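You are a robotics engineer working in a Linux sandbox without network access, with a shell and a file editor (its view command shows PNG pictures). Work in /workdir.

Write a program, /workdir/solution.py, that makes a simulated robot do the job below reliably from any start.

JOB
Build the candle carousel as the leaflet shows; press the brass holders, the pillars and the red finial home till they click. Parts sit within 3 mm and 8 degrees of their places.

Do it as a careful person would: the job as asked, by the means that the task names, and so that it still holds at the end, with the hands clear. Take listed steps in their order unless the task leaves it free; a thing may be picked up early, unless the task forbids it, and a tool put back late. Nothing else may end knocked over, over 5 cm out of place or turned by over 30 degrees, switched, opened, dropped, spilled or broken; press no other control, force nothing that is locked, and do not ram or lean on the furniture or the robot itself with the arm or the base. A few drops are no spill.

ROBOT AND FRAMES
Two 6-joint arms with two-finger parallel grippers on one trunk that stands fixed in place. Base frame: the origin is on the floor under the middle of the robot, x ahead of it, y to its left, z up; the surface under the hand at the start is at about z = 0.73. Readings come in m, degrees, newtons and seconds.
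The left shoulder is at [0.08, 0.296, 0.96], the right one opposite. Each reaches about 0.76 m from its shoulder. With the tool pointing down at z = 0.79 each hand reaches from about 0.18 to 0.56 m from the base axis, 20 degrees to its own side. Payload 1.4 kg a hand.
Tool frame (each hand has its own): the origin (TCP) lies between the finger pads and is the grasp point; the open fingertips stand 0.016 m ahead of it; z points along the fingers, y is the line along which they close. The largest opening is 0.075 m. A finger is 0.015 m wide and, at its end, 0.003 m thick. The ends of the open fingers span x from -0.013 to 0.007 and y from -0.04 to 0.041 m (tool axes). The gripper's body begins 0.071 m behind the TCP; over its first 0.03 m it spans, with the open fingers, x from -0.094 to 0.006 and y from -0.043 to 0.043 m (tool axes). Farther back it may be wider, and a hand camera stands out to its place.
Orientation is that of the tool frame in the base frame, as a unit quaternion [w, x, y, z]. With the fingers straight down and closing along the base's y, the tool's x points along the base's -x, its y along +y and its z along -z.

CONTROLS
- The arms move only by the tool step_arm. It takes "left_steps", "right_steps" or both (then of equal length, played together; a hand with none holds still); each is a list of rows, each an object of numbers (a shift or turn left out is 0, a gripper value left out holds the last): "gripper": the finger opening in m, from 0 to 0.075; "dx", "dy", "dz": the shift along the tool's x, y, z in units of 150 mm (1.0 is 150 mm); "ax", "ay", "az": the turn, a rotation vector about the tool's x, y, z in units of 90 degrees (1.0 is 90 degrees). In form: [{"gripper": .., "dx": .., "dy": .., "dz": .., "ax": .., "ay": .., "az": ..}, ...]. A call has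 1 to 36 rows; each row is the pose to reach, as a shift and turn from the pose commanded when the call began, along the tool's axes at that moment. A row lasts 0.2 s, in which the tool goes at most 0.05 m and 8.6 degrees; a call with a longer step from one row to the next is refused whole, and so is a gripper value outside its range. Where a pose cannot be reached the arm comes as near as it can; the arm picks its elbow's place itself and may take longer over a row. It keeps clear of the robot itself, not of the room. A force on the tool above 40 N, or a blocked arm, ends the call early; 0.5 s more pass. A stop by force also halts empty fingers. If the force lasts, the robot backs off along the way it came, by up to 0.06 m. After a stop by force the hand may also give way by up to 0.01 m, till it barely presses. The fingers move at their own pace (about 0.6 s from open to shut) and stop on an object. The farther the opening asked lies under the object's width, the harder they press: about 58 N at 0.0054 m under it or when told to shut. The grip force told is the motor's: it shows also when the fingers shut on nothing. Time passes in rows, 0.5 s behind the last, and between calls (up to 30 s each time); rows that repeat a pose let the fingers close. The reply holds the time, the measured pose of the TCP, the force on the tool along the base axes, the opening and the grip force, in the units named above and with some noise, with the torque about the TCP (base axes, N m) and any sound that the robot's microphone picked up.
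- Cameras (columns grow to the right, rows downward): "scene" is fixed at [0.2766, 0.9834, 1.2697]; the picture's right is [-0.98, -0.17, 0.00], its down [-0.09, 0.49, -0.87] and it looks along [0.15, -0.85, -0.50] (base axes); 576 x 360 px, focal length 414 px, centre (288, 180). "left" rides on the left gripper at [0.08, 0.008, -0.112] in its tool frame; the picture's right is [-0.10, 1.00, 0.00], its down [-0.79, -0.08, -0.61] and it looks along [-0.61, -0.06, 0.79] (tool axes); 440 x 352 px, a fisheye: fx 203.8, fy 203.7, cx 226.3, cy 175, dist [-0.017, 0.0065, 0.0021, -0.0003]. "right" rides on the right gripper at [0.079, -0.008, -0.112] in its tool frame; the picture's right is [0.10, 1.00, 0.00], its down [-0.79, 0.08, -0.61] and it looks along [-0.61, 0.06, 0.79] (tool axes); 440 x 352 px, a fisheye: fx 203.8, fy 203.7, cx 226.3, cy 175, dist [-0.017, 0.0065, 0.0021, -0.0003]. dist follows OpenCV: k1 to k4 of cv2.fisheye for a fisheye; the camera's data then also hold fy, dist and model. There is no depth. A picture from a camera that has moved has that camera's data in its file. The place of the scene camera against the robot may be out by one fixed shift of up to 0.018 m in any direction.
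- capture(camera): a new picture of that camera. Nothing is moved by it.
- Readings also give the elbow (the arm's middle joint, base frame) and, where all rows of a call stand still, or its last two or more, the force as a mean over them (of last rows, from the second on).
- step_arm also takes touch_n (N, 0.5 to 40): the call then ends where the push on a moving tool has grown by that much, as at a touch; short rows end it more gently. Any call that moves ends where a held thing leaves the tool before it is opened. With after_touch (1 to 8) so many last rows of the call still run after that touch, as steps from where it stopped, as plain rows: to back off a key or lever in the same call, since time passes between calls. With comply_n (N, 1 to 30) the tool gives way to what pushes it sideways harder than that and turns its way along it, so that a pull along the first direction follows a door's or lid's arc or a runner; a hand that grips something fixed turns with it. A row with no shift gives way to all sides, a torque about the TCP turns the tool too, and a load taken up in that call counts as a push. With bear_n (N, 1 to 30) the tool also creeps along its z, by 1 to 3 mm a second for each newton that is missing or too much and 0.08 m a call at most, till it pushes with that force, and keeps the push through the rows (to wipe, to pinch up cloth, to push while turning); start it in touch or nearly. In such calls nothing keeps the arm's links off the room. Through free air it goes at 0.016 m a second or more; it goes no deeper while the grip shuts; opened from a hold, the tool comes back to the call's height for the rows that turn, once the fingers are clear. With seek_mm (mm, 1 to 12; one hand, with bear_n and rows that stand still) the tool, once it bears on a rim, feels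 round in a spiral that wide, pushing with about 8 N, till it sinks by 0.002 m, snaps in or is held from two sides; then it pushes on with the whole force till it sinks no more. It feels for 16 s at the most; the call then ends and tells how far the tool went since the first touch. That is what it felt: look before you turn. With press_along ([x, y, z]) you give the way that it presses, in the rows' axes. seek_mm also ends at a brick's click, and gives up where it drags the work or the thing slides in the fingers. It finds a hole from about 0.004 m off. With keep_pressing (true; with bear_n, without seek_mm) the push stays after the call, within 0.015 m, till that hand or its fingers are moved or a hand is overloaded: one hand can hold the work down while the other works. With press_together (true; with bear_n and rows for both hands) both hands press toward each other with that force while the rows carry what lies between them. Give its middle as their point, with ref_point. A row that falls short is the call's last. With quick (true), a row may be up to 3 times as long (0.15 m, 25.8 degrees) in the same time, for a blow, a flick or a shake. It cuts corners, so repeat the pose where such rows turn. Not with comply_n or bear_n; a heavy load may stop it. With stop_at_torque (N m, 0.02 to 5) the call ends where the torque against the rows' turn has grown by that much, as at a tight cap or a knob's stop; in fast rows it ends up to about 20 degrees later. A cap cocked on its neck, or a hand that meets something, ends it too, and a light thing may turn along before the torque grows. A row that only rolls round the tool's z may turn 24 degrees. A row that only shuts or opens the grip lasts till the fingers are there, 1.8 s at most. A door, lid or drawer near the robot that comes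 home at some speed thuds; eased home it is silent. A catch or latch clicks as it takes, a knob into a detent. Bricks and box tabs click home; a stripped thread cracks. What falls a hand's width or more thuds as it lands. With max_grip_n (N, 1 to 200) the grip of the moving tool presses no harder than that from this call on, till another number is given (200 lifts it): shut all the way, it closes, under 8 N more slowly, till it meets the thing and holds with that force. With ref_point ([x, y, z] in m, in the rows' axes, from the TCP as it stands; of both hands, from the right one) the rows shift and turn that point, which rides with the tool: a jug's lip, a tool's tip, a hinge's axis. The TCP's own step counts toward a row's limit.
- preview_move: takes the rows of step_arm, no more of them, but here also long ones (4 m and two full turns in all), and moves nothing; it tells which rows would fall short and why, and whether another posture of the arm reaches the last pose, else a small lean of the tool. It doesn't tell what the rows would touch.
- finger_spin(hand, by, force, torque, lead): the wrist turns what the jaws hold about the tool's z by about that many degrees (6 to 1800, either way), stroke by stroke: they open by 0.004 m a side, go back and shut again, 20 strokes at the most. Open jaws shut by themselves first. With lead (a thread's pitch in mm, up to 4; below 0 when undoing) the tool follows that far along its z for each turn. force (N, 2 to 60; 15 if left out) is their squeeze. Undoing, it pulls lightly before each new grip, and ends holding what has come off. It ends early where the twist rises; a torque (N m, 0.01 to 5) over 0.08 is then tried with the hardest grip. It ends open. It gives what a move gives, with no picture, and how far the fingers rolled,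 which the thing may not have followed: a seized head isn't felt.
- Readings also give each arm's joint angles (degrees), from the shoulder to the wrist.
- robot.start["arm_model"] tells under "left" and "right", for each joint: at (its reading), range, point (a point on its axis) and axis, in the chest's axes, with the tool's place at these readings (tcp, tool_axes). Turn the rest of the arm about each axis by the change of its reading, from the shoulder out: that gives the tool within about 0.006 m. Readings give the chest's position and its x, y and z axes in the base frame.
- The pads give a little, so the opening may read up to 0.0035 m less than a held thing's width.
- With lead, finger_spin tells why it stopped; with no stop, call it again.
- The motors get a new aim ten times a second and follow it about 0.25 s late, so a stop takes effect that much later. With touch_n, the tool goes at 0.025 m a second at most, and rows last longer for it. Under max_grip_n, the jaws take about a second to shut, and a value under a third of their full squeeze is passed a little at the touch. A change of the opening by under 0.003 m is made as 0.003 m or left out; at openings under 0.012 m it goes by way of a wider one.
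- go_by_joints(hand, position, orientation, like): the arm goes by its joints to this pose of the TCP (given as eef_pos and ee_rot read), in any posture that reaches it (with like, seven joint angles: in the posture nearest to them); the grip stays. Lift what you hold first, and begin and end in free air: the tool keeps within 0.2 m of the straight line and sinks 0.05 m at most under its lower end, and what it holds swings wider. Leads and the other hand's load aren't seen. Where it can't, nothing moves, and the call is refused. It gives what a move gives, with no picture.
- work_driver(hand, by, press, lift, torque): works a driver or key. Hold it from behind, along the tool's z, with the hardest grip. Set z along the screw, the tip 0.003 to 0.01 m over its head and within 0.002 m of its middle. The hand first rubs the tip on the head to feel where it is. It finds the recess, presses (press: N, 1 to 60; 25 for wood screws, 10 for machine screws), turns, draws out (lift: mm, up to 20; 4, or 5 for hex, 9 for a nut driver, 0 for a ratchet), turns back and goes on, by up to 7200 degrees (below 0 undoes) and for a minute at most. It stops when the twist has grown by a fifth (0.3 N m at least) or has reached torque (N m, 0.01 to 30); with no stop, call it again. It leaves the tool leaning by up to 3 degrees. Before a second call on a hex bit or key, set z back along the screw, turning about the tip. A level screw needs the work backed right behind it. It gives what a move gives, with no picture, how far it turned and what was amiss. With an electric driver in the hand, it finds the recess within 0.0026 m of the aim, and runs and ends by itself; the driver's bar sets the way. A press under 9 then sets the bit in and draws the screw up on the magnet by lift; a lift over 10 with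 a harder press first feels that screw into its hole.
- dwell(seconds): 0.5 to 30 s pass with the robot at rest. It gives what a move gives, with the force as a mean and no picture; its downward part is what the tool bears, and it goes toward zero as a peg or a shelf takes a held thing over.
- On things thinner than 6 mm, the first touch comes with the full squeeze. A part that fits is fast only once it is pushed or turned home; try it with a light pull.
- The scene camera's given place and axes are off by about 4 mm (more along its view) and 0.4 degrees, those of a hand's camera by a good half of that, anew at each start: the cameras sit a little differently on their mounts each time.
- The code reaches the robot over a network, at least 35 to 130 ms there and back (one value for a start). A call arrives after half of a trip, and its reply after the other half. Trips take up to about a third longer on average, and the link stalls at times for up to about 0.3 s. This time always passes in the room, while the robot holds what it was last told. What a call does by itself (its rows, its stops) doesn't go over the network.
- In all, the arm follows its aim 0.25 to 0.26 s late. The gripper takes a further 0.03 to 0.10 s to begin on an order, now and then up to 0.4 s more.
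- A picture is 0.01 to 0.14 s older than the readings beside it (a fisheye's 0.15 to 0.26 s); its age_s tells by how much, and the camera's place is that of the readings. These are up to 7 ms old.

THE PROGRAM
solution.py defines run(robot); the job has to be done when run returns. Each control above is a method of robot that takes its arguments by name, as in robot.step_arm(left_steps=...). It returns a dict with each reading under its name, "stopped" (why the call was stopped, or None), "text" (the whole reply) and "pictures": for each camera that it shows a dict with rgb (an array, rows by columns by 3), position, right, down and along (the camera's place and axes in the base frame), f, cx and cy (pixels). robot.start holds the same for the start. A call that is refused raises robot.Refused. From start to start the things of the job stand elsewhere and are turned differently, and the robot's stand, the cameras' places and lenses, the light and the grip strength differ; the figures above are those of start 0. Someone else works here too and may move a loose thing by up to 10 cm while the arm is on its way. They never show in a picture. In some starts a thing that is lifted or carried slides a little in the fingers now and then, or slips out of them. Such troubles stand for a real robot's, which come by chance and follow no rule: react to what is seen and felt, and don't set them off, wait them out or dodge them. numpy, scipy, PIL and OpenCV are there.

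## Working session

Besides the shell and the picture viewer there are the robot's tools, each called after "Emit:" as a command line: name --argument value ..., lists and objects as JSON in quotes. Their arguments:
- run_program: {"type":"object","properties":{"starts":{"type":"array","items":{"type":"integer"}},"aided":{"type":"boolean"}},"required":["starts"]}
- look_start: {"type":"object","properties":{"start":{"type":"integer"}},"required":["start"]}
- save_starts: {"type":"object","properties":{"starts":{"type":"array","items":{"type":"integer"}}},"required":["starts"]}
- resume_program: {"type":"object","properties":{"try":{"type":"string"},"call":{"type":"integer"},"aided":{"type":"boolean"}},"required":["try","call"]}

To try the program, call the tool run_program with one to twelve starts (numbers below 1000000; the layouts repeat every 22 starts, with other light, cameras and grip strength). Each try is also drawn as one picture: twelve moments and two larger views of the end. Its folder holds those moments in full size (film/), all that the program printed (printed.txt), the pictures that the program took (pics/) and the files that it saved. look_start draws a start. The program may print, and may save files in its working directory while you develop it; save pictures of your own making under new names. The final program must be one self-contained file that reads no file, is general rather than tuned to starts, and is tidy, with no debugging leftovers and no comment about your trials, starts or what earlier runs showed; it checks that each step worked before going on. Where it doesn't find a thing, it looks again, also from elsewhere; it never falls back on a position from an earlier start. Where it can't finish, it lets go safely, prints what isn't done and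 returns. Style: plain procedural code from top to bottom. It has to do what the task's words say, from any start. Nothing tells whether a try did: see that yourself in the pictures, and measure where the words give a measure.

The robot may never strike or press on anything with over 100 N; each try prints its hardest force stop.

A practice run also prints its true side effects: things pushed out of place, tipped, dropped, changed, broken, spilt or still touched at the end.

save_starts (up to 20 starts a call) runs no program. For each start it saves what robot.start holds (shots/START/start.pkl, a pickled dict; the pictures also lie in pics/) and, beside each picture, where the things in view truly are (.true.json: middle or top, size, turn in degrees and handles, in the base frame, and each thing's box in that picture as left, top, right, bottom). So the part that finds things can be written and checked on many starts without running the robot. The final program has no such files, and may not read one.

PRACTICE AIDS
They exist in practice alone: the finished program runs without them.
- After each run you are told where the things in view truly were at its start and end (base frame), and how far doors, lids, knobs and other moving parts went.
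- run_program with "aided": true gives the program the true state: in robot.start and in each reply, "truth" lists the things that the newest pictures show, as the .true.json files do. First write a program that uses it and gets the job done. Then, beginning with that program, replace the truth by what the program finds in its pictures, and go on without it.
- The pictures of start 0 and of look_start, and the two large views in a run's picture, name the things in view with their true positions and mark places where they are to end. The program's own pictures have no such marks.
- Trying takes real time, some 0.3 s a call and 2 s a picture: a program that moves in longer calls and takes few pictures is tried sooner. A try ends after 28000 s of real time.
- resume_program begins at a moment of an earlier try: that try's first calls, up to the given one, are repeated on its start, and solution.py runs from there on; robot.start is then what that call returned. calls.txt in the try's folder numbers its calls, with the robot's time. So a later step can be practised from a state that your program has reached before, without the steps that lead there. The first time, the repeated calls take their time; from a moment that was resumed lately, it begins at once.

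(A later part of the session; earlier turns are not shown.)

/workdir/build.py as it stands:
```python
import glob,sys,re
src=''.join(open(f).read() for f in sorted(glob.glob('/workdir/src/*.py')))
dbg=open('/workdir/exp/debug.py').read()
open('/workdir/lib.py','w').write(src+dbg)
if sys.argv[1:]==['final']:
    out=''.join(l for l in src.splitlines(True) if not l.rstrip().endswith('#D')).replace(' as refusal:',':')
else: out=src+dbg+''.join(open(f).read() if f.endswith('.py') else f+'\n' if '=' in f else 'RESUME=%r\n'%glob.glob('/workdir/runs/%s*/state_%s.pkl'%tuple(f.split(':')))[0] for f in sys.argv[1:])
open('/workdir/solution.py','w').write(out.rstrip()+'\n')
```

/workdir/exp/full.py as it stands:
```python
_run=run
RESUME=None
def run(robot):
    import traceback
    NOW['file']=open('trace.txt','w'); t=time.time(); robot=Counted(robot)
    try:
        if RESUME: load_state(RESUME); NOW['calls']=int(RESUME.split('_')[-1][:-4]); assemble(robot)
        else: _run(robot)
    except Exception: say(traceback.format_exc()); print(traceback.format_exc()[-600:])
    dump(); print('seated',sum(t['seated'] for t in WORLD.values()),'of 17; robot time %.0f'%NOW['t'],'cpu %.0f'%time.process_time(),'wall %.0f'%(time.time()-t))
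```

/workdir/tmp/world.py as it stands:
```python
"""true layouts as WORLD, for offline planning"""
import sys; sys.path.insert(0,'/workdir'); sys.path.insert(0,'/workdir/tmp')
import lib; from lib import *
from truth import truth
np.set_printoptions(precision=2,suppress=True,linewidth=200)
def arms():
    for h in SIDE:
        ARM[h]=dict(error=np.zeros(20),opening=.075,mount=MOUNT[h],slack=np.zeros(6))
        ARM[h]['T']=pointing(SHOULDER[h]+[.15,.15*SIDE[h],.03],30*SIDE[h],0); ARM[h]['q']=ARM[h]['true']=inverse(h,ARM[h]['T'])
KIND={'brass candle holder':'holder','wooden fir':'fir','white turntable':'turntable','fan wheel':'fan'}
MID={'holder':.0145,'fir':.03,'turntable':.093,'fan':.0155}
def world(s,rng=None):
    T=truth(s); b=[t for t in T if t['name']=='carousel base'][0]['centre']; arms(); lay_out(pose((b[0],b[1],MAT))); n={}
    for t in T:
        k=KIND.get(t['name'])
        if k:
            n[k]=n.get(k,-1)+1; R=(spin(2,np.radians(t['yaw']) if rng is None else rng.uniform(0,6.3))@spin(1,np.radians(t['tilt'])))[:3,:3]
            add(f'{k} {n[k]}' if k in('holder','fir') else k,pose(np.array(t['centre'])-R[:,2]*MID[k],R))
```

```bash
cd /workdir && ls && wc -l src/* solution.py
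```

```text
__pycache__
build.py
dev
exp
lib.py
pics
runs
shots
solution.py
src
start0
tmp
   168 src/10_math.py
   105 src/20_model.py
   309 src/30_vision.py
   163 src/40_space.py
   315 src/50_arm.py
    43 src/60_watch.py
   119 src/70_find.py
   263 src/72_seek.py
   146 src/80_plan.py
   491 src/85_handle.py
    58 src/87_turn.py
   127 src/90_run.py
  2268 solution.py
  4575 total
```

```bash
cd /workdir && python build.py exp/full.py && (timeout 560 python tmp/sim.py 3 0.05 > tmp/sim_a.txt 2>&1; tail -15 tmp/sim_a.txt)
```

```text
seated 17 of 17; robot time 1465 cpu 381 wall 387
3 truly seated 17
```

```bash
cd /workdir && grep -v '#D' src/10_math.py src/20_model.py -h
```

```text
"""Builds the candle carousel from its kit with two soft arms and their hand cameras.

Every picture is matched against a model of the kit, which tells where the camera, and so the hand, truly is.
Parts are found by colour and measured by their edges. Lengths are in metres unless a table says mm.
"""
import functools
import itertools

import cv2
import numpy as np
from scipy.linalg import block_diag
from scipy.spatial.transform import Rotation

# ---------------------------------------------------------------- poses

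UP = np.array([0., 0., 1.])
RNG = np.random.default_rng(0)
WORLD = {}  # the things, by name
ARM = {}  # what is known of each arm
SOUNDS = []  # what the microphone picked up
TRIED = {}  # for each part, the tool poses with which it could not be taken


def norm(v):
    return np.linalg.norm(v, axis=-1)


def unit(v):
    return v / (norm(v)[..., None] + 1e-12)


def turn(v):
    return Rotation.from_rotvec(v).as_matrix()


def rotvec(R):
    return Rotation.from_matrix(R).as_rotvec()


def angle(a, b):
    return np.degrees(np.arccos(np.clip(np.sum(unit(a) * unit(b), -1), -1, 1)))


def pose(o=(0, 0, 0), R=np.eye(3)):
    o, R = np.asarray(o, float), np.asarray(R, float)
    T = np.zeros(np.broadcast_shapes(o.shape[:-1], R.shape[:-2]) + (4, 4))
    T[..., :3, :3], T[..., :3, 3], T[..., 3, 3] = R, o, 1
    return T


def spin(axis, a):
    """Poses that turn by the angles a about the x, y or z axis (0, 1 or 2)."""
    a = np.asarray(a, float)
    i, j = (axis + 1) % 3, (axis + 2) % 3
    T = pose(np.zeros(a.shape + (3,)))
    T[..., i, i] = T[..., j, j] = np.cos(a)
    T[..., j, i], T[..., i, j] = np.sin(a), -np.sin(a)
    return T


def inv(T):
    R = np.swapaxes(T[..., :3, :3], -1, -2)
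    return pose(-(R @ T[..., :3, 3:])[..., 0], R)


def apply(T, X):
    return np.asarray(X, float) @ np.swapaxes(T[..., :3, :3], -1, -2) + (T[..., None, :3, 3] if T.ndim > 2 else T[:3, 3])


def moved(T, x):
    """T shifted by x[:3] and turned by x[3:] about its own origin, in world axes."""
    return pose(T[:3, 3] + x[:3], turn(x[3:]) @ T[:3, :3])


def change(T0, T1):
    return np.r_[T1[:3, 3] - T0[:3, 3], rotvec(T1[:3, :3] @ T0[:3, :3].T)]


def aligned(a, b):
    """The smallest turn that takes the direction a to b."""
    return turn(unit(np.cross(a, b) + 1e-9) * np.radians(angle(a, b)))


def spread(shift, rotation):
    """A pose covariance from standard deviations in mm and degrees."""
    return np.diag(np.r_[np.broadcast_to(shift, 3) / 1000, np.radians(np.broadcast_to(rotation, 3))] ** 2)


# ---------------------------------------------------------------- arm kinematics

SIDE = {'left': 1, 'right': -1}
OTHER = {'left': 'right', 'right': 'left'}
SHOULDER = {hand: np.array([.06, .3 * side, .96]) for hand, side in SIDE.items()}
LOW = np.radians([-120, -80, 30, -85, -84, -114])
HIGH = np.radians([120, 112, 165, 85, 84, 114])
SPARE = np.radians([5, 4, 5, 2, 3, 3])  # how far beyond these limits a motor may still be aimed
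LINKS = [(0, 0, 0), (.02, 0, 0), (0, 0, .264), (-.06, 0, .245), (0, 0, .074), (0, 0, 0)]
AXES = [2, 1, 1, 1, 0, 2]
TCP = np.array([.044, 0, .1663])


def shoulder(hand):
    return SHOULDER[hand] + ARM[hand]['error'][6:9]


def chain(hand, q):
    """The frames of the six joints and of the tool."""
    T, frames = pose(shoulder(hand)), []
    for j in range(6):
        T = T @ pose(LINKS[j]) @ spin(AXES[j], q[..., j])
        frames.append(T)
    return frames + [T @ pose(TCP)]


def forward(hand, q):
    return chain(hand, q)[-1]


def jacobian(hand, q, point):
    frames = chain(hand, q)
    axes = np.array([T[:3, a] for T, a in zip(frames, AXES)])
    return np.vstack([np.cross(axes, point - np.array([T[:3, 3] for T in frames[:6]])).T, axes.T])


def inverse(hand, T):
    """Joint angles for tool poses; where the arm is too short, its elbow is straight and beyond the limit."""
    w = T[..., :3, 3] - T[..., :3, :3] @ TCP - shoulder(hand)
    q1 = np.arctan2(w[..., 1], w[..., 0])
    M = spin(2, -q1) @ T
    pitch = np.arctan2(-M[..., 2, 2], M[..., 0, 2]) + np.pi / 2
    x = np.hypot(w[..., 0], w[..., 1]) - .02 - .074 * np.sin(pitch)
    z = w[..., 2] - .074 * np.cos(pitch)
    upper, fore = .264, np.hypot(.06, .245)
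    c = (x * x + z * z - upper ** 2 - fore ** 2) / (2 * upper * fore)
    bend = np.arccos(np.clip(c, -1, 1))
    q2 = np.arctan2(x, z) - np.arctan2(fore * np.sin(bend), upper + fore * np.cos(bend))
    q3 = bend + np.arctan2(.06, .245)
    q5 = np.arcsin(np.clip(-M[..., 1, 2], -1, 1))
    return np.stack([q1, q2, q3, pitch - q2 - q3, q5, np.arctan2(M[..., 1, 0], M[..., 1, 1])], -1)


def leeway(q):
    """Degrees to the nearest joint limit."""
    return np.degrees(np.minimum(q - LOW, HIGH - q).min(-1))


def confine(hand, q):
    """The joint angles within the motors' range that come nearest to the pose at q, above all in height."""
    T, weight = forward(hand, q), np.array([1, 1, 4, .3, .3, .3])
    for _ in range(4):
        free = (q > LOW - SPARE) & (q < HIGH + SPARE)
        if free.all():
            break
        q = np.clip(q, LOW - SPARE, HIGH + SPARE)
        now = forward(hand, q)
        q = q + free * np.linalg.lstsq(jacobian(hand, q, now[:3, 3]) * free * weight[:, None], change(now, T) * weight, rcond=.01)[0]
    return np.clip(q, LOW - SPARE, HIGH + SPARE)


def pointing(point, yaw, tilt):
    """The tool pose whose fingers lean `tilt` degrees from straight down toward the bearing `yaw`."""
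    return pose(point) @ spin(2, np.radians(yaw)) @ spin(1, np.radians(180 - np.asarray(tilt)))


def bearing(hand, point):
    return np.degrees(np.arctan2(point[1] - shoulder(hand)[1], point[0] - shoulder(hand)[0]))


# ---------------------------------------------------------------- the kit (mm)

# log(red / green), log(green / blue) and log brightness of each material against the mat, and how much its hue, warmth and brightness vary
MATERIALS = {'mat': (0, 0, 0, .015, .05, .25), 'table': (.34, .26, -.3, .035, .09, .3), 'base': (.3, .06, -.3, .02, .06, .2),
             'rack': (.14, .17, .05, .022, .06, .3), 'wood': (.44, .52, -.55, .03, .09, .25), 'brass': (.3, .72, -.6, .075, .1, .42),
             'red': (1.15, .15, -.9, .1, .13, .36), 'green': (-.39, .59, -1, .09, .09, .25), 'white': (.06, -.01, .1, .022, .04, .3),
             'steel': (.17, .06, -.3, .018, .05, .25), 'room': (.3, .2, -.9, .1, .2, .6), 'red glare': (.48, -.13, -.05, .07, .09, .25)}


def lathe(colour, profile, at=(0, 0, 0), holes=(), role='seen'):
    """A turned body from its (radius, height) profile; holes are (x, y, z, radius), and those at z = 0 face down."""
    P = np.array(profile, float) / 1000
    solids = [(max(a[0], b[0]), a[1], b[1]) for a, b in zip(P[:-1], P[1:]) if b[1] > a[1] + .001]
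    return dict(colour=colour, profile=P, T=pose(np.array(at) / 1000), holes=np.reshape(holes, (-1, 4)) / 1000, role=role, solids=solids,
                middle=UP * (P[:, 1].min() + P[:, 1].max()) / 2, reach=np.hypot(P[:, 0].max(), np.ptp(P[:, 1]) / 2))


def block(colour, size, at=(0, 0, 0), holes=(), role='seen'):
    """A box that stands on the point `at`."""
    size = np.array(size) / 1000
    return dict(colour=colour, size=size, T=pose(np.array(at) / 1000), holes=np.reshape(holes, (-1, 4)) / 1000, role=role,
                middle=UP * size[2] / 2, reach=norm(size) / 2)


def plate(colour, half, T):
    """A flat convex blade from the corners on its y > 0 side."""
    corners = np.array([(x, -y, 0) for x, y in half] + [(x, y, 0) for x, y in half[::-1]]) / 1000
    return dict(colour=colour, corners=corners, T=T, holes=(), role='thin', middle=corners.mean(0), reach=norm(corners - corners.mean(0)).max())


def disc(radius, low, high):
    return [(0, low), (radius, low), (radius, high), (0, high)]


MAT = .742
TABLE = .73
HOLDER_HOLES = [(61, 61), (61, -61), (-61, 61), (-61, -61)]
PILLAR_HOLES = [(0, 66), (0, -66)]
FIR_HOLES = [(31 * np.cos(a), 31 * np.sin(a)) for a in np.radians([60, 180, 300])]
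SHAPES = {
    'kit': [block('mat', (340, 800, 12), (-20, 0, -12)),
            block('table', (800, 1100, 30), (165, -105, -42), role='backdrop'),
            block('room', (400, 1100, 70), (375, -105, -12), role='solid'),
            block('room', (400, 1100, 330), (405, -105, -12), role='solid'),
            block('room', (1600, 200, 1000), (-200, -685, -100), role='solid'),
            block('room', (1600, 1600, 100), (-200, 0, 620), role='solid'),
            block('rack', (30, 220, 12), (-135, 260, 0), [(0, y, 12, 4.7) for y in (-90, -30, 30, 90)]),
            block('rack', (30, 160, 12), (-70, -230, 0), [(0, y, 12, 3.25) for y in (-60, 0, 60)]),
            block('rack', (30, 220, 15.6), (-145, -260, 0), [(0, y, 15.6, 7.7) for y in (-90, -30, 30, 90)]),
            block('rack', (30, 105, 14), (25, -197.5, 0), [(0, y, 14, 4.7) for y in (-32.5, 32.5)]),
            block('rack', (60, 60, 28), (25, -330, 0), [(0, 0, 28, 4.7)]),
            block('rack', (40, 12, 12), (118, -200, 0)),
            block('rack', (40, 12, 12), (118, -280, 0))],
    'base': [lathe('base', disc(107.6, 2.6, 20), holes=[(x, y, 20, 4.4) for x, y in HOLDER_HOLES + PILLAR_HOLES]),
             lathe('brass', disc(9.9, 20.4, 29.3), holes=[(0, 0, 29.3, 4.5)])],
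    'holder': [lathe('brass', [(0, 0), (2.6, 0), (3.8, 1.7), (3.8, 10.6), (15, 10.6), (15, 13), (10.8, 13), (10.8, 28), (0, 28)], holes=[(0, 0, 28, 8)])],
    'pillar': [lathe('wood', [(0, 0), (2.3, 0), (3.9, 1.7), (3.9, 11), (9, 11), (9, 25), (7.6, 29.5), (9, 34), (7.6, 39.5), (8.5, 44), (8.5, 94),
                              (7.6, 99), (9, 104), (7.6, 109), (9, 113), (9, 126), (2.9, 126), (2.9, 136.5), (1.5, 140), (0, 140)])],
    'turntable': [lathe('white', disc(48.2, 26.6, 34), holes=[(x, y, 34, 3) for x, y in FIR_HOLES]),
                  lathe('steel', [(0, 0), (.8, 0), (3.9, 4.5), (3.9, 30), (3.5, 30), (3.5, 146), (2, 146), (2, 184.5), (1, 186), (0, 186)])],
    'fir': [lathe('green', [(0, 16), (13, 16), (13, 25), (8.3, 32), (10.5, 32), (10.5, 37), (6, 45), (7.3, 45), (7.3, 47.5), (.6, 60), (0, 60)]),
            lathe('wood', [(0, 0), (1.2, 0), (2.5, 1.5), (2.5, 7), (6.5, 7), (6.5, 16), (0, 16)])],
    'candle': [lathe('red', [(0, 0), (7, 0), (7, 57.7), (1.8, 65), (0, 65)])],
    'crossbar': [block('red', (24, 160, 10.3), holes=[(0, -66, 10.3, 3.1), (0, 0, 10.3, 4.1), (0, 66, 10.3, 3.1)])],
    'fan': [lathe('wood', disc(15, 0, 31), holes=[(0, 0, 31, 2.45), (0, 0, 0, 2.45)]), lathe('rack', disc(93, 4, 14.5), role='solid')]
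    + [plate('rack', [(14, 4.6), (81.1, 17.1), (93, 10.2)], spin(2, a) @ pose(UP * .011) @ spin(0, .422)) for a in np.radians(range(0, 360, 36))],
    'finial': [lathe('red', [(0, 0), (9.8, 0), (9.8, 13), (5.1, 19.2), (.7, 30), (0, 30)], holes=[(0, 0, 0, 2.3)])],
}


def add(name, T, parent=None):
    """Enters a thing, or its new pose T; it rides on its parent, which is a thing or a hand."""
    thing = WORLD.setdefault(name, dict(kind=name.split()[0], views=[], lead=1, boldness=0, presses=0, share=1, roll=0, seat=None, seated=False))
    thing.update(T=T if parent is None else inv(where(parent)) @ T, parent=parent)


def where(name):
    if name in SIDE:
        return ARM[name]['T']
    thing = WORLD[name]
    return thing['T'] if thing['parent'] is None else where(thing['parent']) @ thing['T']


def put(name, T):
    add(name, T, WORLD[name]['parent'])


def seated(name):
    return name in WORLD and WORLD[name]['seated']


def family(name):
    """The thing and all that it rides on."""
    return [name] + (family(WORLD[name]['parent']) if name in WORLD and WORLD[name]['parent'] else [])


def bodies(roles, without=()):
    found = []
    for name, thing in WORLD.items():
        T, names = where(name), family(name)
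        if not set(names) & set(without):
            found += [dict(b, T=T @ b['T'], names=names) for b in SHAPES[thing['kind']] if b['role'] in roles]
    return found
```

```bash
cd /workdir && grep -v '#D' src/30_vision.py src/40_space.py -h
```

```text
# ---------------------------------------------------------------- cameras

VISIBLE = ('seen', 'thin', 'backdrop')


def project(view, X, T=None):
    T = view['T'] if T is None else T
    Y = (X - T[:3, 3]) @ T[:3, :3]
    r = np.hypot(Y[..., 0], Y[..., 1]) + 1e-12
    t = np.arctan2(r, Y[..., 2])
    return Y[..., :2] * (t * np.polyval(view['lens'], t * t) / r)[..., None] * view['f'] + view['centre']


def rays(view, uv):
    xy = (np.asarray(uv, float) - view['centre']) / view['f']
    t = d = norm(xy) + 1e-12
    for _ in range(5):
        t = d / np.polyval(view['lens'], t * t)
    return np.concatenate([xy * (np.sin(t) / d)[..., None], np.cos(t)[..., None]], -1) @ view['T'][:3, :3].T


def lookup(image, uv):
    grid = uv.reshape(len(uv), -1, 2).astype(np.float32)
    return cv2.remap(image, grid, None, cv2.INTER_LINEAR, borderMode=cv2.BORDER_REPLICATE).reshape(uv.shape[:-1] + image.shape[2:])


def develop(picture):
    """A view: the picture with its lens, its log colours and the mask of its usable pixels."""
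    image = np.ascontiguousarray(picture['rgb'][..., :3]).astype(np.float32)
    log = np.log(cv2.GaussianBlur(image, (0, 0), .6) + 10)
    y, x = np.mgrid[:image.shape[0], :image.shape[1]]
    mask = (np.hypot(x - picture['cx'], y - picture['cy']) < 206) & (x > 4) & (x < image.shape[1] - 5) & (y > 4) & (y < 223)
    return dict(image=image, colours=np.dstack([log[..., 0] - log[..., 1], log[..., 1] - log[..., 2], log.mean(2)]),
                mask=mask.astype(np.uint8), f=np.array([picture['f'], picture['fy']]), centre=np.array([picture['cx'], picture['cy']]),
                lens=np.r_[picture['dist'][::-1], 1])


def hide(view, X, border):
    """Takes the hull of the points X out of the view's mask."""
    X = X[(X - view['T'][:3, 3]) @ view['T'][:3, 2] > .005]
    if len(X):
        hull = cv2.convexHull(project(view, X).round().astype(np.int32))
        cv2.fillConvexPoly(view['mask'], hull, 0)
        cv2.polylines(view['mask'], [hull], True, 0, 2 * border - 1)


# ---------------------------------------------------------------- the model's edges in a picture

def hit(body, eye, D):
    """Distance along the unit rays D at which they enter the body."""
    T, t = body['T'], np.full(len(D), np.inf)
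    m = apply(T, body['middle']) - eye
    near = np.nonzero(m @ m - np.maximum(D @ m, 0) ** 2 < body['reach'] ** 2)[0]
    if not len(near):
        return t
    e, d = (eye - T[:3, 3]) @ T[:3, :3], D[near] @ T[:3, :3]
    with np.errstate(all='ignore'):
        if 'size' in body:
            t0, t1 = (body['middle'] - body['size'] / 2 - e) / d, (body['middle'] + body['size'] / 2 - e) / d
            entry = np.minimum(t0, t1).max(1)
            t[near] = np.where((entry < np.maximum(t0, t1).min(1)) & (entry > 0), entry, np.inf)
            return t
        if 'corners' in body:
            s, C = -e[2] / d[:, 2], body['corners']
            inward = np.cross(UP, np.roll(C, -1, 0) - C)
            t[near] = np.where((s > 0) & ((e + s[:, None] * d) @ inward.T > (C * inward).sum(1)).all(1), s, np.inf)
            return t
        r0, z0 = body['profile'][:-1].T
        dr, dz = np.diff(body['profile'], axis=0).T
        dx, dy, dw = d.T[:, :, None]
        level = np.abs(dz) < 1e-6
        k = dr / np.where(level, 1, dz)
        q = r0 + k * (e[2] - z0)
        A, B, C = dx * dx + dy * dy - (k * dw) ** 2, e[0] * dx + e[1] * dy - q * k * dw, e[0] ** 2 + e[1] ** 2 - q * q
        s = np.where(level, (z0 - e[2]) / dw, (-B - np.sign(dz) * np.sqrt(B * B - A * C)) / A)
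        f = np.where(level, (np.hypot(e[0] + s * dx, e[1] + s * dy) - r0) / dr, (e[2] + s * dw - z0) / dz)
        t[near] = np.where((f >= 0) & (f <= 1) & (s > 0), s, np.inf).min(1)
    return t


def cast(scene, eye, D):
    t = np.stack([hit(body, eye, D) for body in scene])
    return t.min(0), np.where(np.isfinite(t.min(0)), t.argmin(0), -1)


def edge_rows(X, tangent, outward, kind):
    return np.column_stack([X, np.broadcast_to(tangent, X.shape), np.broadcast_to(outward, X.shape), np.broadcast_to(kind, len(X))])


def fractions(length, step, least=1):
    n = max(least, int(length / step))
    return (np.arange(n)[:, None] + .5) / n


def ring(radius, step):
    a = 2 * np.pi * fractions(2 * np.pi * radius, step, 10)[:, 0]
    return np.stack([np.cos(a), np.sin(a), 0 * a], 1), np.stack([-np.sin(a), np.cos(a), 0 * a], 1)


def block_outline(body, e, step):
    rows, axis, half = [np.zeros((0, 10))], np.eye(3), body['size'] / 2
    for i, j, k in ((0, 1, 2), (1, 2, 0), (2, 0, 1)):
        for a, b in ((1, 1), (1, -1), (-1, 1), (-1, -1)):
            p = body['middle'] + a * half[j] * axis[j] + b * half[k] * axis[k]
            faces = int(a * (e - p)[j] > 0) + int(b * (e - p)[k] > 0)
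            if faces:
                along = 2 * fractions(2 * half[i], step * (2 if half[i] > .15 else 1)) - 1
                rows.append(edge_rows(p + along * half[i] * axis[i], axis[i], a * axis[j] + b * axis[k], faces - 1))
    return rows


def lathe_outline(body, e, step):
    rows, P = [np.zeros((0, 10))], body['profile']
    d = np.diff(P, axis=0)
    N = unit(np.stack([d[:, 1], -d[:, 0]], 1))
    for i, (r, z) in enumerate(P[:-1]):
        if i and r > 0:
            U, tangent = ring(r, step)
            sight = np.stack([U @ e - r, np.full(len(U), e[2] - z)], 1)
            before, after, m = sight @ N[i - 1] > 0, sight @ N[i] > 0, N[i - 1] + N[i]
            rim = (before != after) & (d[i - 1, 0] * d[i, 1] > d[i - 1, 1] * d[i, 0])
            keep = rim | (before & after & (N[i - 1] @ N[i] < .5))
            rows.append(edge_rows(r * U + z * UP, tangent, m[0] * U + m[1] * UP, 1 - rim)[keep])
        if N[i, 0] > 1e-3 and norm(d[i]) > step / 2:
            cosine = (r - N[i, 1] * (e[2] - z) / N[i, 0]) / (np.hypot(e[0], e[1]) + 1e-9)
            S = P[i] + fractions(norm(d[i]), step) * d[i]
            for side in (-1, 1) if abs(cosine) < 1 else ():
                a = np.arctan2(e[1], e[0]) + side * np.arccos(cosine)
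                U = np.array([np.cos(a), np.sin(a), 0])
                rows.append(edge_rows(S[:, :1] * U + S[:, 1:] * UP, unit(d[i, 0] * U + d[i, 1] * UP), N[i, 0] * U + N[i, 1] * UP, 0))
    return rows


def plate_outline(body, _, step):
    C = body['corners']
    return [edge_rows(a + d * fractions(norm(d), 2 * step), unit(d), np.cross(d, UP), 0) for a, d in zip(C[:-1], np.diff(C, axis=0))]


def outline(body, eye, step):
    """Rows of place, tangent, outward direction and kind (0 silhouette, 1 crease, 2 hole) along a body's edges."""
    T = body['T']
    e = (eye - T[:3, 3]) @ T[:3, :3]
    rows = (block_outline if 'size' in body else lathe_outline if 'profile' in body else plate_outline)(body, e, step)
    for x, y, z, r in body['holes']:
        if (e[2] > z) == (z > 0):
            U, tangent = ring(r, min(step, .002))
            rows.append(edge_rows(r * U + [x, y, z], tangent, U, 2))
    rows = np.vstack(rows)
    return np.column_stack([apply(T, rows[:, :3]), rows[:, 3:6] @ T[:3, :3].T, rows[:, 6:9] @ T[:3, :3].T, rows[:, 9]])


def edges(view, scene, chosen, pixels=3.):
    """The visible edge points of the chosen bodies, fewer on edges seen end on, with the colour step expected across each."""
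    eye, rows = view['T'][:3, 3], []
    for i in chosen:
        found = outline(scene[i], eye, pixels * max(norm(apply(scene[i]['T'], scene[i]['middle']) - eye), .1) / view['f'][0])
        rows.append(np.column_stack([found, np.full(len(found), i)]))
    rows = np.vstack(rows)
    u, v = np.clip(project(view, rows[:, :3]).round().astype(int), 0, np.array(view['mask'].shape[::-1]) - 1).T
    broadside = np.minimum(2 * norm(np.cross(unit(rows[:, :3] - eye), rows[:, 3:6])), 1)
    rows = rows[(view['mask'][v, u] > 0) & (np.cumsum(broadside) % 1 < broadside)]
    X, kind, body = rows[:, :3], rows[:, 9], rows[:, 10].astype(int)
    side = unit(np.cross(X - eye, rows[:, 3:6]))
    side *= np.where((side * rows[:, 6:9]).sum(1) < 0, -1, 1)[:, None]
    t, behind = cast(scene, eye, unit(unit(X - eye) + side * (kind == 0)[:, None] * .3 / view['f'][0]))
    colours = np.array([MATERIALS[b['colour']][:3] for b in scene] + [MATERIALS['room'][:3]], float)
    want = colours[behind] - colours[body]
    want[kind == 1], want[kind == 2] = 0, (0, 0, 2)
    keep = t > norm(X - eye) - .001
    return dict(X=X[keep], side=side[keep], want=want[keep], body=body[keep], kind=kind[keep])


def geometry(view, edge):
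    """Each edge point's pixel, its normal in the picture, and the shift along that normal for a shift of the point."""
    X = edge['X']
    uv = project(view, X)
    J = (project(view, X[:, None] + 1e-5 * np.eye(3)) - uv[:, None]) / 1e-5
    normal = unit(np.einsum('ni,nij->nj', np.cross(edge['side'], unit(X - view['T'][:3, 3])), J)[:, ::-1] * [1, -1])
    gain = np.einsum('nij,nj->ni', J, normal)
    sign = np.sign((gain * edge['side']).sum(1))[:, None]
    return uv, normal * sign, gain * sign


def likeness(step, want):
    """How much a colour step looks like the expected one, from 0 to 1."""
    want, step = want * [1, 1, .35], step * [1, 1, .5]
    size, plain = norm(want), .6 * norm(step)
    s = np.where(size > .2, np.maximum((step * want).sum(-1) / (size + 1e-6), .35 * plain), plain)
    return s * s / (s * s + .07 ** 2 + (.15 * size) ** 2)


def search(view, edge, sigma):
    """For each edge point: the offset in pixels of the picture's best edge along the normal, its quality, and the gain."""
    if not len(edge['X']):
        return np.zeros(0), np.zeros(0), np.zeros((0, 3))
    uv, normal, gain = geometry(view, edge)
    n = 2 * int(np.ceil(2.5 * sigma) + 3)
    d = np.arange(-n, n + 1) / 2
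    P, beside = uv[:, None] + d[:, None] * normal[:, None], .8 * (normal[:, ::-1] * [1, -1])[:, None]
    F = (lookup(view['colours'], P + beside) + lookup(view['colours'], P - beside)) / 2
    C = lookup(view['image'], P + beside) + lookup(view['image'], P - beside) + lookup(view['image'], P)
    G = norm(C[:, 4:] - C[:, :-4] + C[:, 3:-1] - C[:, 1:-3])
    peak = np.pad((G[:, 1:-1] >= G[:, :-2]) & (G[:, 1:-1] > G[:, 2:]), ((0, 0), (1, 1)))
    quality = likeness(F[:, 4:] - F[:, :-4], edge['want'][:, None]) * peak * (lookup(view['mask'], P[:, 2:-2]) > 0)
    k = np.clip((quality * np.exp(-.5 * (d[2:-2] / sigma) ** 2)).argmax(1), 1, len(d) - 6)
    i = np.arange(len(k))
    a, b, c = G[i, k - 1], G[i, k], G[i, k + 1]
    return d[k + 2] + .5 * np.clip(.5 * (a - c) / (a - 2 * b + c - 1e-6), -.5, .5), quality[i, k], gain


def twist(gain, X, T):
    return np.hstack([gain, np.cross(X - T[:3, 3], gain)])


def solve(J, d, quality, sigma, prior, away):
    """The robust step x that explains the edge offsets d = J x, and its covariance; the estimate is `away` from its prior."""
    x = np.zeros(len(prior))
    for _ in range(4):
        w = quality / (1 + ((d - J @ x) / (.4 * sigma)) ** 2) / sigma ** 2
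        cov = np.linalg.inv(J.T @ (w[:, None] * J) + prior)
        x = cov @ (J.T @ (w * d) - prior @ away)
    return x, cov


def scatter(pairs, cov, pivot=None):
    """Tries many moves drawn from cov, of the camera or else of the edges about a pivot; returns the best."""
    cases, root = [], np.linalg.cholesky(cov)
    for view, edge in pairs:
        use = RNG.permutation(np.nonzero(norm(edge['want'] * [1, 1, .35]) > .2)[0])[:300]
        if len(use):
            uv, normal, _ = geometry(view, edge)
            X, T = edge['X'][use], view['T'] if pivot is None else pivot
            flow = np.stack([project(view, X + 1e-5 * (x[:3] + np.cross(x[3:], X - T[:3, 3]))) - uv[use] for x in np.eye(6)]) / 1e-5
            cases.append((view, uv[use], normal[use], edge['want'][use], root.T @ flow.reshape(6, -1) * (-1 if pivot is None else 1)))
    z = np.vstack([np.zeros(6), RNG.standard_normal((2000, 6))])
    for gap, shrink in ((4, .35), (3, .18), (2, .08), (1.5, 0)) if cases else ():
        scores = []
        for view, uv, normal, want, flow in cases:
            F, P = cv2.GaussianBlur(view['colours'], (0, 0), gap / 2), uv + (z @ flow).reshape(len(z), -1, 2)
            scores.append(np.where(lookup(view['mask'], P) > 0, likeness(lookup(F, P + gap * normal) - lookup(F, P - gap * normal), want), .3))
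        best = z[np.argsort(.002 * (z * z).sum(1) - np.hstack(scores).mean(1))[:16]]
        z = np.vstack([best, np.repeat(best, 25, 0) + shrink * RNG.standard_normal((400, 6))])
    return root @ z[0]


def locate(view, cov, base_cov):
    """Refines the camera's pose against the kit and what is built, and with it the pose of the loose base."""
    start, base = view['T'], where('base')
    prior = np.linalg.inv(np.block([[cov, np.zeros((6, 6))], [np.zeros((6, 6)), base_cov]]))
    scene = bodies(VISIBLE)
    chosen = [i for i, b in enumerate(scene) if b['role'] != 'backdrop' and 'kit' in b['names']]
    if np.trace(cov[3:, 3:]) > np.radians(.5) ** 2:
        view['T'] = moved(start, scatter([(view, edges(view, scene, chosen, 4))], 2 * cov))
    for sigma in (3, 1.5, 1):
        edge = edges(view, scene, chosen)
        d, quality, gain = search(view, edge, sigma)
        on_base = np.array(['base' in b['names'] for b in scene])[edge['body'], None]
        J = np.hstack([-twist(gain, edge['X'], view['T']), twist(gain, edge['X'], where('base')) * on_base])
        x, left = solve(J, d, quality, sigma, prior, np.r_[change(start, view['T']), change(base, where('base'))])
        view['T'] = moved(view['T'], x[:6])
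        put('base', moved(where('base'), x[6:]))
        scene = bodies(VISIBLE)
    view['cov'], view['fit'] = left[:6, :6], np.sum(quality * (np.abs(d - J @ x) < 1)) / (len(d) + 20)


def refine(free, views, start):
    """Fits the poses of things and cameras to the edges in the views, with priors about their poses `start`."""
    cameras = {view['hand']: view for view in views if view['hand'] in free}
    prior, first = np.linalg.inv(block_diag(*free.values())), next(iter(free))
    for sigma in (2.5, 1.5, 1, 1):
        scene, now = bodies(VISIBLE), {key: cameras[key]['T'] if key in cameras else where(key) for key in free}
        chosen, rows = [i for i, b in enumerate(scene) if set(b['names']) & set(free)], []
        for view in views:
            edge = edges(view, scene, chosen, 2)
            d, quality, gain = search(view, edge, sigma)
            rides = [np.array([key in b['names'] for b in scene])[edge['body']] - 1. * (key == view['hand']) for key in free]
            own = np.array([b['names'][0] == first for b in scene])[edge['body']] & (edge['kind'] != 1)
            rows.append((d, quality * np.where(edge['kind'] == 1, .3, 1), own, np.hstack([twist(gain, edge['X'], now[key]) * r[:, None] for key, r in zip(free, rides)])))
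        d, quality, own, J = [np.concatenate(a) for a in zip(*rows)]
        away = [change(start[key] if key in cameras else now[key] @ inv(WORLD[key]['T']) @ start[key], now[key]) for key in free]
        x, _ = solve(J, d, quality, sigma, prior, np.concatenate(away))
        for key, step in sorted(zip(free, x.reshape(-1, 6)), key=lambda item: -len(family(item[0]))):
            if key in cameras:
                cameras[key]['T'] = moved(now[key], step)
                follow(key, cameras[key])
            else:
                put(key, moved(now[key], step))
    return np.sum((quality * (np.abs(d - J @ x) < 1))[own]) / (own.sum() + 3)


def fit(free, views, wide=False):
    """Refines the poses of things together; `free` tells the covariance of each, and may also name the hand of a fresh view.
    The first thing may be searched for more widely. Returns the share of its edges that were found."""
    start = {key: WORLD[key]['T'] for key in free if key in WORLD} | {view['hand']: view['T'] for view in views}
    if wide:
        first, scene, results = next(iter(free)), bodies(VISIBLE), []
        T, chosen = where(first), [i for i, b in enumerate(scene) if first in b['names']]
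        jump = scatter([(view, edges(view, scene, chosen, 2)) for view in views], free[first], T)
        for x, bonus in ((0 * jump, .02), (jump, 0)):
            put(first, moved(T, x))
            share = refine({first: free[first]}, views, start)
            results.append((share + bonus, share, where(first)))
        _, share, T = max(results, key=lambda result: result[0])
        put(first, T)
        if len(free) == 1:
            return share
    return refine(free, views, start)


# ---------------------------------------------------------------- room to move

# height along the tool, x of the finger's far edge and its thickness (mm)
FINGER = [(14.5, -6, 3), (10, -10.5, 4.5), (4, -14, 6), (-3, -19.5, 7.2), (-11, -25, 9.4), (-20, -31, 12), (-31, -41, 16), (-45, -55, 20), (-59, -94, 24)]
WRIST = np.array([(x, y, -81, 12) for x in (-84, -62, -42, -22, 0) for y in (-34, -12, 12, 34)] + [(-44, 0, z, 33) for z in (-110, -135, -160, -185)]
                 + [(89, 0, -124, 26)] + [(x, 0, -126, 11) for x in (-5, 10, 25, 40, 55)]) / 1000
MOTOR = np.array([(-40, 0, 74), (-64, 0, 74), (-40, 0, 36)]) / 1000  # on the link before the wrist
TRUNK = [block('room', (400, 850, 76), (-45, 0, 775)), lathe('room', disc(50, 0, 700), (0, 0, 850))]
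TRUNK += [lathe('room', disc(40, 0, 130), (60, y, 850)) for y in (-300, 300)]


def hand_balls(opening):
    """Rows of x, y, z, radius that fill the hand, in the tool's frame."""
    finger = [(x, side * (opening * 500 + thick / 2), z, thick / 2) for z, far, thick in FINGER for side in (-1, 1)
              for x in np.linspace(far + thick / 2, 7 - thick / 2, 4 + (z < -50))]
    return np.vstack([np.array(finger) / 1000, WRIST])


def load_balls(kind):
    """Balls that fill a part, in its own frame."""
    balls = []
    for body in SHAPES[kind]:
        if 'size' in body:
            balls += [(0, y, .005, .012) for y in np.linspace(-.07, .07, 9)]
        for r, low, high in body.get('solids', ()):
            if r > .016:
                t = (high - low) / 2
                balls += [(x, y, low + t, t) for x, y, _ in ring(r - t, .015)[0] * (r - t)]
            else:
                balls += [(0, 0, z, r) for z in low + (high - low) * fractions(high - low, max(r, .008))[:, 0]]
    return np.array(balls)


def arm_balls(hand, Q, balls):
    """The centres and radii of the balls of hand and arm at the joint angles Q."""
    frames = chain(hand, Q)
    joints = [T[..., None, :3, 3] for T in frames]
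    links = [joints[a] + (joints[a + 1] - joints[a]) * np.linspace(start, 1, n)[:, None] for a, start, n in ((1, .4, 4), (2, .15, 7))]
    centres = np.concatenate([apply(frames[-1], balls[:, :3]), apply(frames[3], MOTOR)] + links, -2)
    return centres, np.r_[balls[:, 3], np.full(3, .036), np.full(11, .04)]


def distance(body, X):
    Y = (X - body['T'][:3, 3]) @ body['T'][:3, :3]
    if 'size' in body:
        d = np.abs(Y - body['middle']) - body['size'] / 2
        return norm(np.maximum(d, 0)) + np.minimum(d.max(-1), 0)
    r, low, high = np.array(body['solids']).T
    a, b = np.hypot(Y[:, 0], Y[:, 1])[:, None] - r, np.abs(Y[:, 2:] - (low + high) / 2) - (high - low) / 2
    return (np.hypot(np.maximum(a, 0), np.maximum(b, 0)) + np.minimum(np.maximum(a, b), 0)).min(1)


def gaps(hand, Q, balls, scene, allowance, cap):
    if not len(Q):
        return np.zeros(0)
    X, radius = arm_balls(hand, Q, balls)
    radius = radius + allowance * np.r_[np.clip(norm(balls[:, :3]) / .1 - .2, 0, 1), np.ones(14)]
    n, gap = len(radius), np.full(X.shape[0] * X.shape[1], cap)
    X, radius = X.reshape(-1, 3), np.tile(radius, len(Q))
    squares, lowest = (X * X).sum(1), X[:, 2] - radius - cap
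    for body in scene:
        centre = apply(body['T'], body['middle'])
        top = centre[2] + (np.abs(body['T'][2, :3]) @ body['size'] / 2 if 'size' in body else body['reach'])
        near = np.nonzero((squares - 2 * X @ centre + centre @ centre < (body['reach'] + radius + cap) ** 2) & (lowest < top))[0]
        if len(near):
            gap[near] = np.minimum(gap[near], distance(body, X[near]) - radius[near])
    return gap.reshape(-1, n).min(1)


def trunk(hand):
    return [dict(body, T=pose(ARM[hand]['error'][6:9]) @ body['T']) for body in TRUNK]


def room(hand, Q, balls, scene, allowance=0., cap=.05):
    """The least gap, up to cap, between arm and scene at each of the joint angles Q; balls far from the fingertips count as larger.
    The robot keeps its own distance from its trunk, and does so by its readings."""
    found = []
    for part in np.array_split(Q, len(Q) // 1000 + 1):
        gap, near = gaps(hand, part, balls, scene, allowance, cap), forward(hand, part)[:, 0, 3] < .35
        read = part[near] - ARM[hand]['true'] + ARM[hand]['q']
        gap[near] = np.minimum(gap[near], gaps(hand, read, balls, trunk(hand), 0, cap + .01) - .01)
        found.append(gap)
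    return np.concatenate(found)


def arm_bodies(hand, q, opening, margin=0):
    """An arm at the joint angles q, as an obstacle for the other; the margin is in mm."""
    T, wide = forward(hand, q), opening * 1000
    X, radius = arm_balls(hand, q, WRIST)
    found = [dict(lathe('room', disc(r, -r, r)), T=pose(x)) for x, r in zip(X[radius > .02], 1000 * radius[radius > .02] + 10 + margin)]
    boxes = [((120, max(wide + 66, 100), 60), (-43, 0, -100)), ((62, wide + 44, 60), (-19, 0, -40)), ((110, 36, 36), (30, 0, -144))]
    return found + [dict(block('room', np.add(size, 2 * margin)), T=T @ pose((at - UP * margin) / 1000)) for size, at in boxes]


def obstacles(hand, without=(), other_arm=True):
    """All that this hand may run into."""
    scene = bodies(('seen', 'backdrop', 'solid'), (hand,) + tuple(without)) + trunk(hand)
    other = ARM[OTHER[hand]]
    return scene + (arm_bodies(OTHER[hand], other['true'], other['opening']) if other_arm else [])


def own_balls(hand):
    """The balls of the hand as it is, with what it carries."""
    balls = [hand_balls(ARM[hand]['opening'])]
    for thing in WORLD.values():
        if thing['parent'] == hand:
            load = load_balls(thing['kind'])
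            balls.append(np.column_stack([apply(thing['T'], load[:, :3]), load[:, 3]]))
    return np.vstack(balls)


def travel(a, b):
    """Roughly how far the hand goes between two sets of joint angles."""
    return norm((a - b) * [.5, .5, .4, .25, .18, .12])


def between(a, b, step):
    return np.linspace(a, b, int(np.ceil(travel(a, b) / step)) + 1)[1:] if travel(a, b) > 1e-9 else b[None]


def route(hand, goal, margin, attempts):
    """Waypoints of a free path from the arm's place to the joint angles `goal`, or None. Tries a straight path, raised ones, then random ones."""
    start, balls, scene = ARM[hand]['true'], own_balls(hand), obstacles(hand)
    ends = room(hand, np.array([start, goal]), balls, scene)
    if ends[1] < .004:
        return None

    def free(a, b):
        Q = between(a, b, .012)
        need = np.minimum(ends[0] - .003 + .15 * travel(Q, start), ends[1] - .003 + .15 * travel(Q, goal))
        good = room(hand, Q, balls, scene) >= np.minimum(need, margin)
        return Q[:len(Q) if good.all() else good.argmin()], good.all()

    def shortened(path):
        short = [start]
        while len(path) > 1:
            path = path[next(i for i in range(len(path) - 1, 0, -1) if i == 1 or free(path[0], path[i])[1]):]
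            short.append(path[0])
        return short[1:]

    if free(start, goal)[1]:
        return [goal]
    for lift in (.03, .06, .1, .15):
        for back in (0, .6):
            path = [start, *inverse(hand, pose(lift * np.array([-back, 0, 1])) @ forward(hand, np.array([start, goal]))), goal]
            if leeway(np.array(path[1:3])).min() > 2 and all(free(a, b)[1] for a, b in zip(path[:-1], path[1:])):
                return shortened(path)
    trees = [[[start]], [[goal]]]
    for attempt in range(attempts):
        target = start + (goal - start) * RNG.random() + RNG.standard_normal(6) * min(.12 + .004 * attempt, .5) - [0, .2, .05, 0, 0, 0]
        target, tips = np.clip(target, LOW, HIGH), {}
        for side in (attempt % 2, 1 - attempt % 2):
            branch = min(trees[side], key=lambda path: travel(path[-1], target))
            Q, reached = free(branch[-1], target)
            if not len(Q):
                break
            target, tips[side] = Q[-1], branch + [Q[-1]]
            trees[side].append(tips[side])
        if len(tips) == 2 and reached:
            return shortened(tips[0] + tips[1][-2::-1])
    return None
```

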